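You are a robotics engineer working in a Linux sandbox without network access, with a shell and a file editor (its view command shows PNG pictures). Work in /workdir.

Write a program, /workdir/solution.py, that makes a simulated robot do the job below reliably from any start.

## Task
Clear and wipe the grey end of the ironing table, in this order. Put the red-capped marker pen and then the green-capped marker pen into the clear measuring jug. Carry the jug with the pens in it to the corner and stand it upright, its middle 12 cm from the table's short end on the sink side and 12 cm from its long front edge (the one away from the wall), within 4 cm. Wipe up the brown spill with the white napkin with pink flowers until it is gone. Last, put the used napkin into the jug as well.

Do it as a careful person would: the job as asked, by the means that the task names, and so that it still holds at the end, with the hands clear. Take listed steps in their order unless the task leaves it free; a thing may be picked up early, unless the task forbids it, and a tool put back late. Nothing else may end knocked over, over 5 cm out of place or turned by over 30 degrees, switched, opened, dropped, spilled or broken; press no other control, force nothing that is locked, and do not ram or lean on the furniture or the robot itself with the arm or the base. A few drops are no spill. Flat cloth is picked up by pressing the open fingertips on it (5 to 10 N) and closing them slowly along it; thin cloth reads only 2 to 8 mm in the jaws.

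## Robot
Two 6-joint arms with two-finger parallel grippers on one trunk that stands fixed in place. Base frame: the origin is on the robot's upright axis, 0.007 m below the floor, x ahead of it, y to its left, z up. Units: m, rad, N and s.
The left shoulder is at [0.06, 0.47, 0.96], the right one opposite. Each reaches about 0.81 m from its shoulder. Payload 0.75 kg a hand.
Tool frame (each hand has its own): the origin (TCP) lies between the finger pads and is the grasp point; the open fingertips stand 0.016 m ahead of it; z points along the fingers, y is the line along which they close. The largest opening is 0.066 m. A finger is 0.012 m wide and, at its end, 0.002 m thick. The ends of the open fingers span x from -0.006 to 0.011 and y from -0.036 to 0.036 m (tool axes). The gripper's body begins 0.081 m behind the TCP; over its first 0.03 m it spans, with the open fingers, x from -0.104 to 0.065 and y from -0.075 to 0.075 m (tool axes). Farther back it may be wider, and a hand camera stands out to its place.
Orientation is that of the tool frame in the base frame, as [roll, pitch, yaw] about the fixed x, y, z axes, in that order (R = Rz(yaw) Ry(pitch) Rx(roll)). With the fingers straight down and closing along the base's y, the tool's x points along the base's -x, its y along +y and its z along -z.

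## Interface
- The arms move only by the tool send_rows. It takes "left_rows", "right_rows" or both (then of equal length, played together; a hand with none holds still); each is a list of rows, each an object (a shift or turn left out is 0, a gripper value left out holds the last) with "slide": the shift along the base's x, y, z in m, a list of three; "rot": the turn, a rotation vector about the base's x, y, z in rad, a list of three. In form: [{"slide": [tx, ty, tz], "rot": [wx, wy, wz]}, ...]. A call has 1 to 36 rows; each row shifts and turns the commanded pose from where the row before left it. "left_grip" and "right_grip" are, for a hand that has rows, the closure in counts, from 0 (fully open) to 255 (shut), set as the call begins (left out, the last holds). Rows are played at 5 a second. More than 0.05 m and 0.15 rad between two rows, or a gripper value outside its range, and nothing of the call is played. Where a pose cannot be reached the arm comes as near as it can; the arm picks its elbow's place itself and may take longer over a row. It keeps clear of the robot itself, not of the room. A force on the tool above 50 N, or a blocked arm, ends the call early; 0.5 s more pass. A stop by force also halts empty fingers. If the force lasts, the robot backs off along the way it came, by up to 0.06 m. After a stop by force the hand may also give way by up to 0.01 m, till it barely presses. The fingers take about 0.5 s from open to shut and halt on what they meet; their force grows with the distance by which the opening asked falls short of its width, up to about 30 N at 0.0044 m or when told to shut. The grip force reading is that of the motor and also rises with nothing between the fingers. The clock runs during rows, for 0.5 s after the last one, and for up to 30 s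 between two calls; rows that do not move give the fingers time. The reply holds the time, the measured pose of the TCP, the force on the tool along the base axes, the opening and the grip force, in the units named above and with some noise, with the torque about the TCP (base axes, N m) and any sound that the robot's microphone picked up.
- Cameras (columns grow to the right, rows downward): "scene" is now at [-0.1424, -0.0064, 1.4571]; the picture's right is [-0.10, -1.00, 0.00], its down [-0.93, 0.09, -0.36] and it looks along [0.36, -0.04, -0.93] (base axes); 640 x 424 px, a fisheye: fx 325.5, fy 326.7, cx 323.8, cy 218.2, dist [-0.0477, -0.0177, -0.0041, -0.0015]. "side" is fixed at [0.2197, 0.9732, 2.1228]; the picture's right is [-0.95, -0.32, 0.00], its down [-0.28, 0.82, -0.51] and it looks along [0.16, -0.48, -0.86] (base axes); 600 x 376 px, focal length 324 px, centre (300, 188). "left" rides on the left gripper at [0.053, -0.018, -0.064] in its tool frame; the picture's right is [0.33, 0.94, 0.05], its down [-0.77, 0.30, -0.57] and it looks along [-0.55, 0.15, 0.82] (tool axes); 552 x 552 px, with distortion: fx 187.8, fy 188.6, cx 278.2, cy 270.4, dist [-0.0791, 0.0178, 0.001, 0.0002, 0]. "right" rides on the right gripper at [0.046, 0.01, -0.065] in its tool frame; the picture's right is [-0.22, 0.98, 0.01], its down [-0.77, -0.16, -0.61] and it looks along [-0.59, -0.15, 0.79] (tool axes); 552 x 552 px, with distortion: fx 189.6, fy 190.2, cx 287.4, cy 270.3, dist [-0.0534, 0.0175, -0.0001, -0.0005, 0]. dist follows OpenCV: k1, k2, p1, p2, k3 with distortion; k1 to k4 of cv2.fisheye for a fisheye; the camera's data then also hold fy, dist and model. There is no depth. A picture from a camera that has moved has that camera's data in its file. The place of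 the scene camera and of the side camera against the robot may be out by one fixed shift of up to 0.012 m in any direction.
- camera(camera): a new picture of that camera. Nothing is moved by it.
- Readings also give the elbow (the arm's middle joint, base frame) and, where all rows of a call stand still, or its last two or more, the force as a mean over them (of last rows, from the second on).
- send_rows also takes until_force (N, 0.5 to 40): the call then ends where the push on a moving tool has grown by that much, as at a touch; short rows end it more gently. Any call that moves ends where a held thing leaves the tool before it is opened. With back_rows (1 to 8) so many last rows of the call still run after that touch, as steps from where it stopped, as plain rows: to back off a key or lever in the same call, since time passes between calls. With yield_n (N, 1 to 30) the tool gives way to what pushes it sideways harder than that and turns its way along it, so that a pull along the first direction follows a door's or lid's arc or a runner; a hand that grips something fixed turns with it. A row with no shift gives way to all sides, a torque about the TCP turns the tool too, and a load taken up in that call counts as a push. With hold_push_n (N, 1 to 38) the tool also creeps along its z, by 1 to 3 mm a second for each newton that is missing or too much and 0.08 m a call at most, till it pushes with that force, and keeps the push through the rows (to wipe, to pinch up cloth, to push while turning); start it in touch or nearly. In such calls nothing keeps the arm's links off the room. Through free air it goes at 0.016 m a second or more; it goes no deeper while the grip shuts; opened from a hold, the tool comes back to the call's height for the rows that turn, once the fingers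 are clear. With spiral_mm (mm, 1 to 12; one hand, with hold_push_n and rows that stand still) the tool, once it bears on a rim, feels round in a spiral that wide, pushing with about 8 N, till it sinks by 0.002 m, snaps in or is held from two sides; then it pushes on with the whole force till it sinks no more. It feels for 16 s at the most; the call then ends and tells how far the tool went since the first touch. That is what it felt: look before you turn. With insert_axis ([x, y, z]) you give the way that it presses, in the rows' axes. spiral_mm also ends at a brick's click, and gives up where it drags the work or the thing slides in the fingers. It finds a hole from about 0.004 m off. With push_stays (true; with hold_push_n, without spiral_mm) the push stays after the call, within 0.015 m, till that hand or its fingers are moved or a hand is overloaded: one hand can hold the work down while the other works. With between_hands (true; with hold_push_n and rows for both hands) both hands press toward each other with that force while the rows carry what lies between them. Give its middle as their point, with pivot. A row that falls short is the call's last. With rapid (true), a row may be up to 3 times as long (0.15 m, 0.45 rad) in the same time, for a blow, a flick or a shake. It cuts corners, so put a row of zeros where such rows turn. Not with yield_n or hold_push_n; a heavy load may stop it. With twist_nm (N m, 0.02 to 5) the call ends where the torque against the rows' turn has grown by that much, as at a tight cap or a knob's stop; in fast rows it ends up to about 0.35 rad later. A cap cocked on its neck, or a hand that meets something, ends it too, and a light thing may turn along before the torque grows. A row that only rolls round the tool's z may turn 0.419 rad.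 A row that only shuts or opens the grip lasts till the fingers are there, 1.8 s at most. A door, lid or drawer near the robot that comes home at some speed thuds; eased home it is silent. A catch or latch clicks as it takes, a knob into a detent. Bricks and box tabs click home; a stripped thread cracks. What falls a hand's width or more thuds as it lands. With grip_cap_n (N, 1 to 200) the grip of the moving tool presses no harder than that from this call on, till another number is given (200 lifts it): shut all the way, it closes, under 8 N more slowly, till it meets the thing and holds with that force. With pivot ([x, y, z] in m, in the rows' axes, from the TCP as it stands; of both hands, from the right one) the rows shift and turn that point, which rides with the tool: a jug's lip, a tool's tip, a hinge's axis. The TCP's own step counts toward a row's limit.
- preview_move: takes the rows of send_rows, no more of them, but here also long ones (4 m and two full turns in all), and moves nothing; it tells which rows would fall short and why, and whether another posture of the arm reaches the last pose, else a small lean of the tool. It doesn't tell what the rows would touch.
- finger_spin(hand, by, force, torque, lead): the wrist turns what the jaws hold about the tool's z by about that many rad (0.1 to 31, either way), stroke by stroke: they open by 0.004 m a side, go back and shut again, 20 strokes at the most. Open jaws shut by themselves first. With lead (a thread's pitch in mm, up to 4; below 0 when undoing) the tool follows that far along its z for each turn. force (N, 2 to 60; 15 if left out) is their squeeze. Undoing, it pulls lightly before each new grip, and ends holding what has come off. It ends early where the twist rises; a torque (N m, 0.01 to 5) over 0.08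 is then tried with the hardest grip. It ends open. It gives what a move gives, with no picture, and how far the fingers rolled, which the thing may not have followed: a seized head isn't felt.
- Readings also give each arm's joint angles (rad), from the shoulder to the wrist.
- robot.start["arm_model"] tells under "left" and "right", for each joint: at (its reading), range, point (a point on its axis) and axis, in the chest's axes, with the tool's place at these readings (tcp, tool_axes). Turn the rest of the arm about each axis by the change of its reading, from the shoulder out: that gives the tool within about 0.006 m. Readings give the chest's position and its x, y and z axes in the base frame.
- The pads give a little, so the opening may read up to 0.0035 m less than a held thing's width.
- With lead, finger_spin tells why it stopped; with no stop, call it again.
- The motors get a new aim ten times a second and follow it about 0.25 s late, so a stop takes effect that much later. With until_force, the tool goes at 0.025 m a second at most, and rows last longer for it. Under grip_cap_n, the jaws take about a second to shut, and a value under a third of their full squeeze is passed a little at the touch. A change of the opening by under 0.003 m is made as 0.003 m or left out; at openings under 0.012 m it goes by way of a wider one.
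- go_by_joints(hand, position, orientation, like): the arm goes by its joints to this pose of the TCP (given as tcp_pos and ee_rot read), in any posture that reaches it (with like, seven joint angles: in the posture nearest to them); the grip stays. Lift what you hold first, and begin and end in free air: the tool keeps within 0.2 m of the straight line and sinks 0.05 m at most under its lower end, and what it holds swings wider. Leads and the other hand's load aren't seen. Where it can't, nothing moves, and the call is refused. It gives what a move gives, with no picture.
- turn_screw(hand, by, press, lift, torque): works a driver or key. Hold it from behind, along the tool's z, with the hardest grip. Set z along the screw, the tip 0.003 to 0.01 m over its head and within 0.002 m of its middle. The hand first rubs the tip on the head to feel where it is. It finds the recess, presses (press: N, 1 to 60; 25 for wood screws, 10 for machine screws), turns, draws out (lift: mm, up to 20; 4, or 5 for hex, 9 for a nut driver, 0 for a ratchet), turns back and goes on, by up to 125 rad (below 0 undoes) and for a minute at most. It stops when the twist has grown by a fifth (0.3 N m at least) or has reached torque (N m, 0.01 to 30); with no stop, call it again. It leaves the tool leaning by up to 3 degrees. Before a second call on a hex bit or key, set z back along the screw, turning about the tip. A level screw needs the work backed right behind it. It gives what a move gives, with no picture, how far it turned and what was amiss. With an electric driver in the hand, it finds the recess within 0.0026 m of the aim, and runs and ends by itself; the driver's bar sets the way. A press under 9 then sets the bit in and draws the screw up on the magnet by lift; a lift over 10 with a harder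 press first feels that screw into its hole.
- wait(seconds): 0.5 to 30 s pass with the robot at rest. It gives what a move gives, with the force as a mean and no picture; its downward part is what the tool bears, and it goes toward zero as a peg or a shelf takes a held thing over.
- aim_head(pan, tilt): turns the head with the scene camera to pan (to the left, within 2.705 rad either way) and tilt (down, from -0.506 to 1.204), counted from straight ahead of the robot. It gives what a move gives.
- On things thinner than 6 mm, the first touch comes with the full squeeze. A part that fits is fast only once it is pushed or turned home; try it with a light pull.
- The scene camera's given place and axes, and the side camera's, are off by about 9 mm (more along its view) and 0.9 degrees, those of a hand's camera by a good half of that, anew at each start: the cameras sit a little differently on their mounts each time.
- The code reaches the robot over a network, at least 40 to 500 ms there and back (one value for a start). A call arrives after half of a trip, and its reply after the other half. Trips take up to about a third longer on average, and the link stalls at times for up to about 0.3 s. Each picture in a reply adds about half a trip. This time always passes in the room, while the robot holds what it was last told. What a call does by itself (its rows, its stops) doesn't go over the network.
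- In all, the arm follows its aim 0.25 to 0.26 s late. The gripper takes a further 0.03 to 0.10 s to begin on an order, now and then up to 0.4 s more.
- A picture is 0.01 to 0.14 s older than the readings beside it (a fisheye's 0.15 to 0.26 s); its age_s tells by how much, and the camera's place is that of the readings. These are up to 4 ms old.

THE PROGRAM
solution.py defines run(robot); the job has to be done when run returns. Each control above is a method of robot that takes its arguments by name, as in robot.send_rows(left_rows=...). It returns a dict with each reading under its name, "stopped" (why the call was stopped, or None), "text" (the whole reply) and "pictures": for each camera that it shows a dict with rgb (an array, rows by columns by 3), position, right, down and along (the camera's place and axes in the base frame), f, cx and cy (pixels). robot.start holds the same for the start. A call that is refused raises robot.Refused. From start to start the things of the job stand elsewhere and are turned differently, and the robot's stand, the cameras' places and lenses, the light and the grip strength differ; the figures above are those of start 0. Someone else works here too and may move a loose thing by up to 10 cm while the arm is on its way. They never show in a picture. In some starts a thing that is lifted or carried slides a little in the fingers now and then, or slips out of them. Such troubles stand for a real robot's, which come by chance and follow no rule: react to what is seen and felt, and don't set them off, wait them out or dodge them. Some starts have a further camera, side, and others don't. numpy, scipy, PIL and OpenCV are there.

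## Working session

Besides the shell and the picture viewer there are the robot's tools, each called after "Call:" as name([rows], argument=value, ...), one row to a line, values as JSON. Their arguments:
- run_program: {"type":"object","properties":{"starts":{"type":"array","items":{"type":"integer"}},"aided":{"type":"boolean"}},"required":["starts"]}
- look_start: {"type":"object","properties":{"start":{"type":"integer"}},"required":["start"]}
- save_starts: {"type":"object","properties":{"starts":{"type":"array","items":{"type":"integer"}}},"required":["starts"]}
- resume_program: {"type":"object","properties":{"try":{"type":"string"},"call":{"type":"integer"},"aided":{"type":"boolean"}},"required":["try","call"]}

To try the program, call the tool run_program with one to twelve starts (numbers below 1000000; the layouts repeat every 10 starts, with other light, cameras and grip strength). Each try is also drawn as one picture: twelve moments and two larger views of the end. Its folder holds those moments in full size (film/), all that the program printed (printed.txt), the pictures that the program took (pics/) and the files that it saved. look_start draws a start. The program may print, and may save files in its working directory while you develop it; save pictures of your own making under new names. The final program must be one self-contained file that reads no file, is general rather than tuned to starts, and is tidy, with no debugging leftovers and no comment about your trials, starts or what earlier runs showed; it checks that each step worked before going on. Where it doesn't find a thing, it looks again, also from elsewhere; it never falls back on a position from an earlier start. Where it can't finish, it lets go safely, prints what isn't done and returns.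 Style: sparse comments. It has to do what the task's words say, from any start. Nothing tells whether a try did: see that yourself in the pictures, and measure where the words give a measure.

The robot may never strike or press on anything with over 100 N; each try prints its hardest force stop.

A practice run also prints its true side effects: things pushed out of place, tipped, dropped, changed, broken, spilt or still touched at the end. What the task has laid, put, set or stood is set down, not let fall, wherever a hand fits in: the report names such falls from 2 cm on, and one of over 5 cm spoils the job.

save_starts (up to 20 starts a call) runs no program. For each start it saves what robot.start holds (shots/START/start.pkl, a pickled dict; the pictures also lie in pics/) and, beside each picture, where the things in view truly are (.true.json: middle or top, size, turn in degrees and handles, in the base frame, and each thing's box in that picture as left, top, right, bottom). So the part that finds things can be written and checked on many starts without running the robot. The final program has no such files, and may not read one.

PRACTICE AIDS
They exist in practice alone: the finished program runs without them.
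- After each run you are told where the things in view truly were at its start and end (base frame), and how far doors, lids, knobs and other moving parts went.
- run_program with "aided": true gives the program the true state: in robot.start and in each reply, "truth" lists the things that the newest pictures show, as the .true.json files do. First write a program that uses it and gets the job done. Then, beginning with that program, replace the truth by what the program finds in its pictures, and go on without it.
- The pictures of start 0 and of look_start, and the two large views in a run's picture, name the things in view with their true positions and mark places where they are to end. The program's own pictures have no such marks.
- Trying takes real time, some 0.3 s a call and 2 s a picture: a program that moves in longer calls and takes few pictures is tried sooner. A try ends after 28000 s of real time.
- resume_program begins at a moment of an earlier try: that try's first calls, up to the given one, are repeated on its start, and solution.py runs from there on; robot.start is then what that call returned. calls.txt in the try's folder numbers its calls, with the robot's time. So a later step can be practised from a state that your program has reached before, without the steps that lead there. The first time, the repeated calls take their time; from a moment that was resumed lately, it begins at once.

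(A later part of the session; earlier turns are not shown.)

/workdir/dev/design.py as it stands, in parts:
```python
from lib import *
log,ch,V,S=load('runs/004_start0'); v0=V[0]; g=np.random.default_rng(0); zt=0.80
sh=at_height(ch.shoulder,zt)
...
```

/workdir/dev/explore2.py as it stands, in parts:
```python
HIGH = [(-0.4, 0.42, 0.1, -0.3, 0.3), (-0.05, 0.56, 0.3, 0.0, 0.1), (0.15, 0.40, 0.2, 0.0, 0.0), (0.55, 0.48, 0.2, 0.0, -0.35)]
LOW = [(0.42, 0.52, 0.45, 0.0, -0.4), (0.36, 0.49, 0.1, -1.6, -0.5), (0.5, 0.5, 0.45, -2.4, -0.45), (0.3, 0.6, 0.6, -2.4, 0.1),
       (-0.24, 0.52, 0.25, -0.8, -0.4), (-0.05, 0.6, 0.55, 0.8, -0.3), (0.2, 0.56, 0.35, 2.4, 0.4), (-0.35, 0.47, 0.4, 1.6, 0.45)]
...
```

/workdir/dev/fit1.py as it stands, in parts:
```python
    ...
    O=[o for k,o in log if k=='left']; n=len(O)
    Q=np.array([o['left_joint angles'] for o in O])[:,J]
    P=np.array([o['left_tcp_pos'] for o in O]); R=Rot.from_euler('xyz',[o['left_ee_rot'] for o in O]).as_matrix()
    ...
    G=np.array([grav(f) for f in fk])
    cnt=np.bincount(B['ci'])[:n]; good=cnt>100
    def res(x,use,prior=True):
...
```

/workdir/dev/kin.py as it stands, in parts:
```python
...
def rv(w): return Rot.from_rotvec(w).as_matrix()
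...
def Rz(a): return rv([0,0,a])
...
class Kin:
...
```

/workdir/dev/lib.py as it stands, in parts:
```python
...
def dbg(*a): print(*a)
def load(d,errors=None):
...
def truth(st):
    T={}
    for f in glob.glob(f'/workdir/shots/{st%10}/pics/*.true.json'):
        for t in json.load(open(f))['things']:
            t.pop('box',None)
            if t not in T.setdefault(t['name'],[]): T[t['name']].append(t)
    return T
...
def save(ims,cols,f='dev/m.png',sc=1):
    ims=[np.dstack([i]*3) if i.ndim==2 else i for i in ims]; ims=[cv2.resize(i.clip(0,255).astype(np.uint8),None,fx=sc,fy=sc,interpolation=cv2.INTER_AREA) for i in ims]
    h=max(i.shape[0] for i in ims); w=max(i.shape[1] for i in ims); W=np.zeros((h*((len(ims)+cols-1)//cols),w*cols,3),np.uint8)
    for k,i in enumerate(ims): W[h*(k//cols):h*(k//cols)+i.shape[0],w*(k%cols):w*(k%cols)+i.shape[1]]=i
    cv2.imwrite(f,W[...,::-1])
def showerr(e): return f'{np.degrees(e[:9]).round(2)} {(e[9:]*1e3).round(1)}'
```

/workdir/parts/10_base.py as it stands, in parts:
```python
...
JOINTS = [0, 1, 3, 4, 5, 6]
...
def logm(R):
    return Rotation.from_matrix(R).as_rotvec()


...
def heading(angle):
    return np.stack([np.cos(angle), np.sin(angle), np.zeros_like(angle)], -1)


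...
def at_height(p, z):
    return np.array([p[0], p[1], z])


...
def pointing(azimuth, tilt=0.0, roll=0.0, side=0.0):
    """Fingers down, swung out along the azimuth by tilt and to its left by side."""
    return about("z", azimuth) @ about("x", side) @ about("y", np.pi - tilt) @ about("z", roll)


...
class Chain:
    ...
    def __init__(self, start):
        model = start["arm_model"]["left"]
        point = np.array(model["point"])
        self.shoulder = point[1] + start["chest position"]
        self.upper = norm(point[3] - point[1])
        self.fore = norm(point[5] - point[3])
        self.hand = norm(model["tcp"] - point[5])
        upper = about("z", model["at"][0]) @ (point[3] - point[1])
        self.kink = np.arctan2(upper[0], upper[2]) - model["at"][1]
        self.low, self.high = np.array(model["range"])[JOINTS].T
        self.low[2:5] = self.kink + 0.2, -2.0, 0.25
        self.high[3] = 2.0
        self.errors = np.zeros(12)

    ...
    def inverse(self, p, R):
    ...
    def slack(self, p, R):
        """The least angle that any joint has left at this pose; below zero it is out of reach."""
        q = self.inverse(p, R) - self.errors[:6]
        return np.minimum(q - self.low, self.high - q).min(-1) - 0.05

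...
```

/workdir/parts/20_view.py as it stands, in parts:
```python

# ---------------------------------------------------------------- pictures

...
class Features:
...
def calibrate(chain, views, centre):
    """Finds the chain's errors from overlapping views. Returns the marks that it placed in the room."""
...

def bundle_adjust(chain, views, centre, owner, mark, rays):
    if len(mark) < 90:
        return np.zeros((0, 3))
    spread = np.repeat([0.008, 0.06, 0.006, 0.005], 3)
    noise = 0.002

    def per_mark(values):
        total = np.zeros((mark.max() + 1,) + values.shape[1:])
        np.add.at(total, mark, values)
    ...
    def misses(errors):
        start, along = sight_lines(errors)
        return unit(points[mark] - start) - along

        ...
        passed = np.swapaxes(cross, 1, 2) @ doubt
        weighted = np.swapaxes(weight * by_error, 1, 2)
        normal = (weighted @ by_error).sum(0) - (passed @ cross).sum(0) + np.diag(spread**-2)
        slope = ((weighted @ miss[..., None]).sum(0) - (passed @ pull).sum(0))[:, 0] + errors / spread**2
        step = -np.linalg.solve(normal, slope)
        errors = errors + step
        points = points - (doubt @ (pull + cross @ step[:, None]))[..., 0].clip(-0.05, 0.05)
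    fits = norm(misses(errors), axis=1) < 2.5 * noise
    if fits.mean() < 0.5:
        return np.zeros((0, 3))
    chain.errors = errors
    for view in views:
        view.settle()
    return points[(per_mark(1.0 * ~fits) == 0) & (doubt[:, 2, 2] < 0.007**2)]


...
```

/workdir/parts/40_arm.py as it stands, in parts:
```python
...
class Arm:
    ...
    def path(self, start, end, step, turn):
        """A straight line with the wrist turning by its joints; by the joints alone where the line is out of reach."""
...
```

```bash
cd /workdir; cat > dev/t1.py <<'E'
from lib import *
import lib
src=open('parts/20_view.py').read(); src=src[src.index('def bundle_adjust'):].replace("    if fits.mean() < 0.5:","    m=norm(misses(errors),axis=1); print(np.bincount(owner),np.array([np.median(m[owner==k]) for k in range(len(views))])*1e3,fits.mean(),showerr(errors))\n    if fits.mean() < 0.5:")
exec(src,lib.__dict__)
c=np.array([.55,.8,.78])
for n in (8,11):
    log,ch,V,S=load('runs/004_start0'); t=time.time(); M=calibrate(ch,V[:n],c)
for v in V: print(v.mount[0]*1e3,np.degrees(logm(v.mount[1])),log[v.i][2]['pictures']['left']['age_s'],ch.inverse(*v.read_pose)-np.array(log[v.i-1][2]['left_joint angles'])[JOINTS])
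E
python3 dev/t1.py
```

```text
[ 29 157 134 130  40  23 160 151] [25.287  0.828  7.145  0.995 35.304  0.734  1.126  0.917] 0.7317961165048543 [ 0.    1.21  1.31  1.42 -9.    1.49  0.38  0.06 -0.05] [ -7.7  12.4 -22. ]
[ 18 159 135 118  30  14 160 140] [25.378  0.871  7.298  0.935 35.295  0.668  1.153  0.914] 0.7596899224806202 [ 0.    1.15  1.4   1.37 -9.24  1.49  0.4   0.1  -0.05] [ -7.9  12.6 -22. ]
[  6 145 118 110   3   8 146 128] [25.291  0.944  4.354  0.909  0.922  0.735  1.454  0.934] 0.8207831325301205 [ 0.    1.1   1.53  1.29 -9.48  1.55  0.32  0.07 -0.05] [ -7.7  12.  -22.3]
[ 41 175 161 197  89  68 192 182 153  58 151] [ 1.933 47.722  1.246  1.733  1.222 26.971  1.02   0.985  1.007  0.813  0.772] 0.7368779822767553 [-0.   -0.6  -0.43  2.55 -4.29  1.23  0.26 -0.15 -0.02] [ 1.   4.4 -5.6]
[ 31 177 163 199  90  51 193 179 146  62 150] [ 1.324 47.734  1.216  1.686  1.257 22.569  0.999  0.931  0.929  0.977  0.716] 0.7578070784177654 [-0.   -0.68 -0.3   2.54 -4.39  1.22  0.26 -0.1  -0.02] [ 0.7  4.3 -5.4]
[ 32 164 156 183  77  22 175 166 134  57 145] [ 1.333 48.957  1.189  1.522  1.211  1.028  0.98   0.937  0.861  1.014  0.731] 0.7887109077040427 [-0.   -0.72 -0.24  2.54 -4.41  1.22  0.26 -0.11 -0.02] [ 0.8  4.2 -5.2]
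[ 52.432 -18.787 -63.525] [-28.317 -23.552  67.459] 0.043 [-0.001 -0.001  0.001  0.     0.    -0.   ]
[ 52.649 -18.384 -63.388] [-28.387 -23.487  67.517] 0.04 [-0.     0.002 -0.006  0.001  0.002 -0.   ]
[ 52.925 -18.92  -63.424] [-28.388 -23.688  67.414] 0.028 [ 0.     0.001 -0.003 -0.     0.002  0.001]
[ 52.596 -18.358 -63.595] [-28.269 -23.587  67.496] 0.035 [ 0.001  0.     0.     0.    -0.001  0.003]
[ 52.831 -17.974 -63.15 ] [-28.259 -23.516  67.427] 0.032 [ 0.001  0.002 -0.004 -0.001  0.001  0.001]
[ 52.73  -18.353 -63.419] [-28.354 -23.496  67.474] 0.053 [ 0.001  0.002 -0.007 -0.001  0.003 -0.002]
[ 52.415 -18.134 -62.985] [-28.283 -23.481  67.533] 0.031 [ 0.001 -0.     0.001 -0.001 -0.001  0.002]
[ 52.485 -18.518 -63.192] [-28.27  -23.614  67.43 ] 0.042 [ 0.     0.    -0.    -0.001  0.     0.001]
[ 52.715 -18.152 -63.404] [-28.281 -23.609  67.493] 0.024 [ 0.001  0.001 -0.001 -0.001 -0.     0.002]
[ 52.596 -18.258 -63.022] [-28.341 -23.595  67.419] 0.046 [-0.001  0.    -0.001  0.001  0.001  0.001]
[ 52.703 -18.424 -63.277] [-28.245 -23.486  67.445] 0.033 [ 0.     0.     0.001  0.001 -0.001  0.001]
```

```bash
cd /workdir; head -20 runs/004_start0/dbg.txt | cut -c1-200; python3 - <<'E'
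import pickle
log=pickle.load(open('runs/004_start0/log.pkl','rb'))
out=[('start',log[0][2]),('scene',log[2][2])]
for i,e in enumerate(log):
    if i and 'left' in e[2]['pictures']:
        o=dict(log[i-1][2]); o['pictures']=e[2]['pictures']; out.append(('left',o))
old=pickle.load(open('runs/003_start0/log.pkl','rb'))
out+=[e for e in old if e[0]=='left'][18:]
import os; os.makedirs('dev/x_start0',exist_ok=True); pickle.dump(out,open('dev/x_start0/log.pkl','wb'))
E
python3 dev/ba1.py dev/x_start0
```

```text
[1]    aim_head 0 0.0 {'pan': 0.8, 'tilt': 0.6} t 1.7 [0.3277, 0.3639, 1.1462] F [-2.6, -1.0, -1.8] w 0.0659 0.1 rt2  
[2]    cam scene 
[3]    send_rows 7 [ 0.132  0.117 -0.026]  t 3.9 [0.4585, 0.4813, 1.1194] F [-16.9, -0.9, -12.6] w 0.0659 0.1 rt3  
[4]    cam left 
[5]    send_rows 11 [ 0.122  0.11  -0.023]  t 6.9 [0.58, 0.5888, 1.0921] F [-4.8, -1.1, 1.8] w 0.0659 0.0 rt4  
[6]    cam left 
[7]    send_rows 9 [-0.15   0.149  0.003]  t 9.5 [0.4359, 0.7437, 1.0832] F [15.6, 13.8, 4.4] w 0.0659 0.1 rt3  
[8]    cam left 
[9]    send_rows 14 [-0.132  0.05   0.04 ]  t 13.1 [0.3023, 0.7914, 1.131] F [9.1, 10.4, 7.8] w 0.0659 0.1 rt4  
[10]    cam left 
[11]    send_rows 12 [-0.085  0.113 -0.04 ]  t 16.3 [0.2146, 0.903, 1.098] F [-4.8, -21.3, -12.9] w 0.0659 0.1 rt4  
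[12]    cam left 
[13]    send_rows 8 [ 0.195 -0.011 -0.001]  t 18.7 [0.4108, 0.8925, 1.0933] F [-9.9, -8.0, -3.5] w 0.0659 0.1 rt3  
[14]    cam left 
[15]    send_rows 9 [ 0.002 -0.192  0.001]  t 21.3 [0.4157, 0.703, 1.0871] F [17.6, 11.1, 7.1] w 0.0659 0.1 rt3  
[16]    cam left 
[17]    send_rows 10 [ 0.103 -0.022  0.02 ]  t 24.0 [0.5172, 0.6808, 1.1046] F [17.6, 8.8, 8.9] w 0.0659 0.1 rt3  
[18]    cam left 
[18] 36 [ 0.    1.22  1.99  1.58 -9.4   1.38  0.46  0.03 -0.05] [ -7.8385  12.0735 -20.4782] 0.7505 0.755 1.7113
[19]    send_rows 11 [-0.116  0.195 -0.119]  t 28.7 [0.3985, 0.8696, 0.9969] F [-18.0, -22.0, -9.3] w 0.0659 0.1 rt6  
1771 8828 [105 225 217 507 643 236 347 290 536 243 373 500 484 669 481 191 545 402 236 499 177 256 230  89 347]
resid px [0.1485 0.2678 0.4778]
plane [-0.0126 -0.0073  0.7467] 0.755 601
0 [-3.4 -3.5  1.3] [ 4. -1. -2.] [-0.03  0.24  1.05  0.    1.94 -0.  ]
1 [-2.9 -4.2 -1.2] [ 15. -13.   2.] [-0.15  0.75  0.31 -0.21  1.96 -1.33]
2 [-0.2 -3.4  2.4] [ 3.  4. -3.] [-0.78  0.46  0.89  0.37  1.87 -1.54]
3 [ 1.2 -4.1  1.1] [-1.  3.  5.] [-0.93 -0.18  1.63  0.02  1.17 -0.32]
4 [ 3.  -2.2  1.8] [-4.  4.  3.] [-1.31  0.4   0.9   0.21  1.85  0.57]
5 [ 1.1 -3.9 -1.6] [ 13. -11.   5.] [-0.74  0.78  0.28 -0.4   1.9   1.53]
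6 [-0.3 -4.1  0.8] [ 1. -1.  2.] [-0.53  0.34  1.02 -0.11  1.91  1.03]
7 [-1.8 -4.6  1.3] [-1. -1.  2.] [-0.43  0.19  1.25  0.    1.23  0.2 ]
8 [ 1.2 -3.7  1.2] [-3.  3. -5.] [-0.86  0.78  0.58 -0.02  1.9  -0.02]
9 [-0.9 -4.5  0.6] [ 0. -2. -3.] [-0.56  0.39  1.42 -0.42  1.29 -0.04]
10 [ 2.1 -2.3  3.6] [-6.  6.  1.] [-1.16  0.36  1.42  0.38  1.3  -0.02]
11 [ 1.8 -3.5  1.7] [-4.  1.  2.] [-0.99  0.62  0.96 -0.01  1.38  0.86]
12 [ 1.  -3.9  1.4] [-1.  2.  2.] [-0.83  0.27  1.17 -0.01  1.61  0.61]
13 [ 2.7 -2.3  2.3] [-4.  5.  1.] [-1.24  0.37  1.11  0.2   1.79  0.25]
14 [ 2.4 -3.3  1.1] [-2.  4.  2.] [-1.15  0.4   1.   -0.    1.44 -0.59]
15 [ 1.5 -4.3  0.1] [-3. -4.  7.] [-1.06 -0.16  2.15 -0.62  0.57  1.18]
16 [-0.5 -4.7  0.2] [ 2. -5. -1.] [-0.67  0.81  0.48 -0.07  1.29 -0.71]
17 [ 1.3 -3.1  2.3] [-1.  6. -3.] [-0.99  0.52  0.83  0.29  1.97 -0.08]
18 [ 2.3 -2.4  2.4] [-4.  4. -0.] [-1.1   0.72  0.77  0.22  1.93  0.9 ]
19 [ 0.2 -4.5  0.8] [-2. -0.  2.] [-0.79  0.26  1.35 -0.15  0.93 -0.85]
20 [ 1.2 -3.8  0.9] [-1. -2.  2.] [-0.81  0.46  1.15 -0.21  1.57  1.28]
21 [ 0.4 -3.8  2.4] [-1.  2.  0.] [-0.7   0.26  1.54  0.02  1.44  0.23]
22 [ 2.6 -1.5  4.3] [-13.   4.   7.] [-1.32  0.22  1.72  0.49  0.77  0.98]
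23 [-0.7  1.1 -0.4] [ 9.  6. -7.] 
24 [-0.8  0.4 -0.4] [ 14.  -0. -15.] 
```

```bash
cd /workdir; sed -e 's/good=cnt>100/good=cnt>100; good[[1,5]]=False/' -e "s/for name,use in .*/for name,use in (('off',np.r_[np.ones(19),np.zeros(12)]),):/" dev/fit1.py > dev/fit2.py; cat >> dev/fit2.py <<'E'
        good[:]=True; r=res(x,use,False)
        for i in range(n):
            A=Rz(Q[i][0]); print(i,np.degrees(A@r[i,:3]*.002),A@r[i,3:]*.7,'tool',np.degrees(R[i].T@r[i,:3]*.002),R[i].T@r[i,3:]*.7,np.percentile(B['e'][B['ci']==i],[50,80])*1e3,O[i]['left_wrist_torque'])
E
python3 dev/fit2.py dev/x_start0 | head -15; python3 - <<'E'
import pickle
log=pickle.load(open('/workdir/runs/004_start0/log.pkl','rb'))
print([l for l in log[5][2]['text'].split('\n') if not l.startswith('right')]); print(log[6][2]['text'])
E
```

```text
dev/x_start0 mount [ 52.58 -18.39 -63.34] [0.2  0.21 0.19] fk err [0.23 0.23 0.41]
off rms deg [0.08 0.07 0.06] mm [1.07 0.85 0.8 ]
  off [-0.   -0.44 -0.49  2.63 -4.09  1.36] cam [ 0.13 -0.19 -0.06] [ 0.03  3.83 -7.  ] gauge [ 0.96 -1.71 -0.22] [12.31  3.13 13.25  1.08]
0 [0.02 0.06 0.15] [ 1.58  0.21 -2.47] tool [-0.01  0.06 -0.15] [-1.82  0.23  2.3 ] [0.99 2.13] [-0.08, -0.38, -0.02]
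1 [-0.39 -0.44 -0.92] [  9.14 -11.93   6.23] tool [-0.41 -0.66  0.77] [-13.27   5.97  -7.26] [0.56 1.22] [-0.17, 0.39, 0.05]
2 [-0.03 -0.1  -0.05] [ 0.18  1.22 -1.19] tool [-0.07 -0.02  0.08] [1.57 0.16 0.68] [0.67 1.59] [0.27, -0.16, 0.2]
3 [ 0.1  -0.06  0.01] [-0.13  1.29 -0.69] tool [-0.1  -0.03  0.04] [0.84 1.09 0.5 ] [1.06 2.06] [-0.39, 0.16, -0.03]
4 [0.02 0.02 0.01] [-0.01 -0.01  0.19] tool [-0.03  0.   -0.01] [ 0.03 -0.03 -0.18] [0.6  1.38] [0.43, 0.01, 0.06]
5 [-0.66 -0.14 -0.58] [  4.74 -13.59   5.17] tool [0.23 0.76 0.39] [11.48 -4.4  -9.09] [0.83 1.66] [0.19, -0.24, -0.21]
6 [-0.12 -0.01  0.06] [ 0.32 -0.13  1.57] tool [ 0.07  0.11 -0.04] [-0.08 -0.08 -1.61] [0.81 1.7 ] [0.25, -0.29, -0.01]
7 [-0.02 -0.14  0.05] [-0.31  0.73 -0.46] tool [ 0.02 -0.14 -0.05] [0.33 0.81 0.27] [0.88 1.73] [-0.11, 0.43, 0.04]
8 [-0.09  0.05  0.06] [-0.67  0.23 -0.46] tool [ 0.1   0.05 -0.05] [0.62 0.21 0.53] [0.73 1.42] [0.23, -0.32, 0.0]
9 [-0.12  0.13 -0.02] [-0.09  0.57  0.65] tool [0.13 0.1  0.06] [ 0.16  0.76 -0.38] [1.03 2.32] [-0.23, 0.26, 0.2]
10 [ 0.04  0.02 -0.04] [-0.27 -0.1  -0.06] tool [-0.04  0.03  0.04] [ 0.28 -0.05  0.07] [0.82 1.74] [-0.23, 0.18, -0.09]
11 [0.03 0.01 0.04] [ 0.17 -0.03  0.27] tool [-0.03 -0.02 -0.03] [-0.12 -0.18 -0.23] [0.66 1.29] [0.21, -0.09, -0.04]
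['time: 6.9', 'left_tcp_pos: [0.58, 0.5888, 1.0921]', 'left_ee_rot: [2.969, -0.141, 2.065]', 'left_force: [-4.8, -1.1, 1.8]', 'left_wrist_torque: [-0.17, 0.39, 0.05]', 'left_gripper_width: 0.0659', 'left_grasp_force: 0.0', 'left_joint angles: [-0.154, 0.749, 0.0, 0.309, -0.206, 1.96, -1.333]', 'left_elbow: [0.305, 0.5079, 1.1389]', "left joints allow a turn about the tool's z of: [0.175, 0.0]", 'chest position: [-0.0001, 0.0, 0.9598]', 'chest axes: [[1.0, 0.0, 0.0], [0.0, 1.0, 0.0], [0.0, 0.0, 1.0]]', 'head pan, tilt: [0.798, 0.602]']
taken
```

```bash
cd /workdir; cat > dev/fit3.py <<'E'
import sys,pickle; sys.path.insert(0,'dev')
from cam import *
from scipy.optimize import least_squares
np.set_printoptions(precision=2,suppress=True,linewidth=180)
for d in sys.argv[1:]:
    log=pickle.load(open(d+'/log.pkl','rb')); s=log[0][1]; K=Kin(s); B=pickle.load(open(d+'/ba.pkl','rb'))
    O=[o for k,o in log if k=='left']; n=len(O)
    Q=np.array([o['left_joint angles'] for o in O])[:,J]
    P=np.array([o['left_tcp_pos'] for o in O]); R=Rot.from_euler('xyz',[o['left_ee_rot'] for o in O]).as_matrix()
    mt=np.einsum('nji,nj->ni',R,B['t0'][:n]-P)
    fk=[K.fk(q,True) for q in Q]
    cnt=np.bincount(B['ci'])[:n]; good=(cnt>100)&(Q[:,2]>.75)
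    def res(x,use,prior=True):
        x=x*use; out=[]
        for i in range(n):
            p,r=K.fk(Q[i]+x[:6]); sh=p-K.fk(Q[i]+x[:6]*[1,1,1,0,0,0])[0]
            dq=-np.linalg.solve(fk[i][2][:3,:3],sh)*x[20]
            p,r=K.fk(Q[i]+x[:6]+np.r_[dq,0,0,0]); p=p-x[19]*sh; dR=r@fk[i][1].T
            Rc=dR@R[i]@rv(x[6:9])@R[i].T@B['R0'][i]; tc=P[i]+p-fk[i][0]+dR@R[i]@(mt[i]+x[9:12])
            g=rv(x[12:15]); c=np.array([.4,.8,1.])
            out.append(np.r_[logm(g@B['Rs'][i]@Rc.T)/.001,(c+g@(B['ts'][i]-c)*(1+x[18])+x[15:18]-tc)/.0004]*good[i])
        out=np.array(out)
        return np.r_[out.ravel(),x/np.r_[[.01]*3,[.05]*3,[.006]*3,[.005]*3,[1]*9]] if prior else out
    for name,use in (('off',np.r_[np.ones(19),0,0]),('shift',np.r_[np.ones(19),1,0]),('joint',np.r_[np.ones(19),0,1]),('both',np.ones(21))):
        x=least_squares(res,np.zeros(21),args=(use,),x_scale=.01,method='lm').x*use; r=res(x,use,False)
        print(name,'rms deg',np.degrees(r[:,:3].std(0)*.001),'mm',r[:,3:].std(0)*.4,x[19:],'off',np.degrees(x[:6]),'cam',np.degrees(x[6:9]),x[9:12]*1e3,x[15:19]*1e3)
    good[:]=True; r=res(x,use,False)
    for i in np.argsort(Q[:,2])[:6]:
        A=Rz(Q[i][0]); print('   ',i,Q[i,2],np.degrees(A@r[i,:3]*.001),A@r[i,3:]*.4)
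E
(python3 dev/fit3.py dev/x_start0 runs/003_start3 > dev/a.txt & python3 dev/fit3.py runs/003_start0 runs/003_start6; wait; cat dev/a.txt)
```

```text
off rms deg [0.07 0.04 0.07] mm [0.51 0.41 0.47] [0. 0.] off [ 0.02 -0.42 -0.53  2.61 -4.11  1.28] cam [ 0.12 -0.21 -0.04] [ 0.84  3.56 -6.84] [11.35  4.68 11.65 11.1 ]
shift rms deg [0.07 0.04 0.07] mm [0.51 0.41 0.46] [0.02 0.  ] off [ 0.02 -0.4  -0.54  2.61 -4.12  1.29] cam [ 0.12 -0.2  -0.04] [ 0.78  3.53 -6.88] [11.13  4.67 11.55 10.81]
joint rms deg [0.07 0.04 0.07] mm [0.51 0.41 0.46] [0.   0.02] off [ 0.   -0.4  -0.55  2.62 -4.14  1.28] cam [ 0.12 -0.2  -0.04] [ 0.81  3.55 -6.89] [11.12  4.79 11.67 10.93]
both rms deg [0.07 0.04 0.07] mm [0.51 0.41 0.46] [0.01 0.01] off [ 0.01 -0.4  -0.55  2.62 -4.13  1.29] cam [ 0.12 -0.2  -0.04] [ 0.78  3.53 -6.9 ] [11.07  4.75 11.6  10.81]
    23 0.483 [-0.19 -0.17 -0.18] [ 1.37 -6.53  0.92]
    10 0.52 [-0.22 -0.01 -0.11] [ 0.66 -2.85  0.61]
    14 0.574 [-0.01  0.06  0.02] [ 0.34 -0.33 -0.26]
    0 0.578 [-0.14  0.06  0.03] [ 0.43 -0.41  0.29]
    4 0.759 [0.05 0.02 0.12] [ 0.32 -0.78  0.34]
    25 0.773 [0.01 0.02 0.07] [ 0.27 -0.84  0.03]
off rms deg [0.03 0.05 0.05] mm [0.42 0.18 0.45] [0. 0.] off [-0.01  0.53 -0.03  2.07  0.84 -3.74] cam [-0.21 -0.17  0.06] [ 5.36  0.67 -7.94] [ -4.17 -13.     0.31   6.14]
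shift rms deg [0.03 0.05 0.05] mm [0.34 0.2  0.4 ] [0.18 0.  ] off [-0.02  0.47  0.04  2.1   0.83 -3.7 ] cam [-0.22 -0.17  0.05] [ 5.51  0.49 -7.76] [ -4.8  -12.24   0.38   5.86]
joint rms deg [0.03 0.05 0.04] mm [0.39 0.17 0.41] [0.   0.14] off [-0.05  0.48  0.03  2.11  0.87 -3.76] cam [-0.22 -0.18  0.06] [ 5.46  0.63 -7.8 ] [ -4.87 -12.26   0.32   5.88]
both rms deg [0.03 0.05 0.04] mm [0.35 0.19 0.39] [0.15 0.06] off [-0.03  0.46  0.05  2.11  0.84 -3.72] cam [-0.22 -0.17  0.05] [ 5.52  0.51 -7.74] [ -4.96 -12.08   0.37   5.81]
    28 0.517 [ 0.06  0.01 -0.07] [-0.22 -0.23 -0.08]
    23 0.634 [-0.01 -0.02 -0.07] [-0.54 -0.02 -0.15]
    10 0.686 [-0.02  0.02 -0.  ] [ 0.02  0.34 -0.  ]
    14 0.733 [0.05 0.06 0.02] [-0.01 -0.11 -0.04]
    0 0.737 [0.02 0.   0.03] [ 0.12 -0.06 -0.36]
    2 0.829 [0.01 0.05 0.01] [ 0.3   0.07 -0.42]
off rms deg [0.07 0.05 0.05] mm [0.53 0.26 0.73] [0. 0.] off [ 0.   -0.34 -0.59  2.63 -4.08  1.29] cam [ 0.15 -0.18 -0.03] [ 0.65  3.7  -7.23] [12.75  2.71 13.07  2.24]
shift rms deg [0.07 0.05 0.05] mm [0.53 0.26 0.72] [0.03 0.  ] off [-0.   -0.3  -0.63  2.64 -4.09  1.31] cam [ 0.14 -0.18 -0.03] [ 0.6   3.67 -7.32] [12.46  2.73 13.02  1.81]
joint rms deg [0.07 0.06 0.05] mm [0.53 0.26 0.72] [0.   0.02] off [-0.01 -0.32 -0.62  2.64 -4.1   1.28] cam [ 0.14 -0.18 -0.03] [ 0.63  3.69 -7.3 ] [12.53  2.82 13.12  2.04]
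both rms deg [0.07 0.05 0.05] mm [0.53 0.26 0.72] [0.02 0.01] off [-0.01 -0.3  -0.63  2.64 -4.1   1.3 ] cam [ 0.14 -0.18 -0.03] [ 0.6   3.67 -7.33] [12.43  2.77 13.04  1.8 ]
    5 0.279 [-0.67 -0.18 -0.58] [  4.5  -13.62   5.51]
    1 0.309 [-0.42 -0.49 -0.93] [  9.27 -13.32   6.45]
    16 0.483 [-0.21 -0.17 -0.17] [ 1.51 -6.44  1.23]
    8 0.578 [-0.08  0.03  0.06] [-0.26 -0.25 -0.44]
    18 0.773 [0.05 0.07 0.04] [ 0.39 -0.98 -0.02]
    17 0.834 [-0.04  0.07 -0.04] [ 0.4  -0.26  0.02]
off rms deg [0.04 0.05 0.04] mm [0.34 0.28 0.62] [0. 0.] off [-0.03  0.07 -0.31 -3.4  -1.13 -1.44] cam [-0.43  0.19  0.01] [ 6.66  4.55 -5.48] [-15.47   8.03   7.71  -2.8 ]
shift rms deg [0.04 0.05 0.04] mm [0.33 0.24 0.49] [-0.15  0.  ] off [-0.03  0.01 -0.26 -3.36 -1.11 -1.36] cam [-0.45  0.18 -0.  ] [ 6.7   4.42 -5.41] [-16.25   9.15   8.09  -3.08]
joint rms deg [0.04 0.06 0.04] mm [0.35 0.25 0.53] [ 0.  -0.1] off [-0.07  0.04 -0.26 -3.34 -1.11 -1.49] cam [-0.45  0.19  0.01] [ 6.68  4.55 -5.39] [-16.28   8.94   7.71  -3.02]
both rms deg [0.04 0.05 0.04] mm [0.33 0.24 0.49] [-0.15  0.  ] off [-0.03  0.01 -0.26 -3.37 -1.11 -1.36] cam [-0.45  0.18 -0.  ] [ 6.7   4.42 -5.41] [-16.25   9.15   8.09  -3.08]
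    7 0.475 [ 0.1   0.06 -0.15] [-0.39  0.22 -0.08]
    28 0.651 [ 0.02  0.06 -0.05] [-0.38  0.68  0.29]
    14 0.702 [ 0.01  0.03 -0.05] [-0.43  0.23 -0.22]
    5 0.74 [0.04 0.07 0.02] [ 0.01 -0.05  0.06]
    9 0.805 [-0.    0.05 -0.  ] [0.31 0.34 0.18]
    12 0.848 [ 0.    0.03 -0.05] [-0.02  0.05  0.04]
```

```bash
cd /workdir; sed -i 's/self.kink + 0.2, -2.0/self.kink + 0.42, -2.0/' parts/10_base.py; cat parts/{10,20,40}*.py dev/explore2.py dev/harness.py > solution.py; cat > dev/t1.py <<'E'
from lib import *
exec(open('dev/explore2.py').read())
log,ch,V,S=load('runs/004_start0')
for z in (.72,.83,.86): print(np.array([ch.slack(at_height(ch.shoulder + r * heading(.6 + da), z + 0.27), pointing(.6 + da, tilt, roll, side)) for da, r, tilt, roll, side in HIGH+LOW]))
E
python3 dev/t1.py
```

```text
[0.842 0.416 0.828 0.764 0.674 0.599 0.668 0.526 0.607 0.513 0.495 0.71 ]
[ 0.495 -0.194  0.656  0.39   0.509  0.187  0.623  0.176  0.191  0.082  0.028  0.709]
[ 0.39  -0.47   0.551  0.232  0.376 -0.018  0.502 -0.026 -0.015 -0.169 -0.301  0.592]
```

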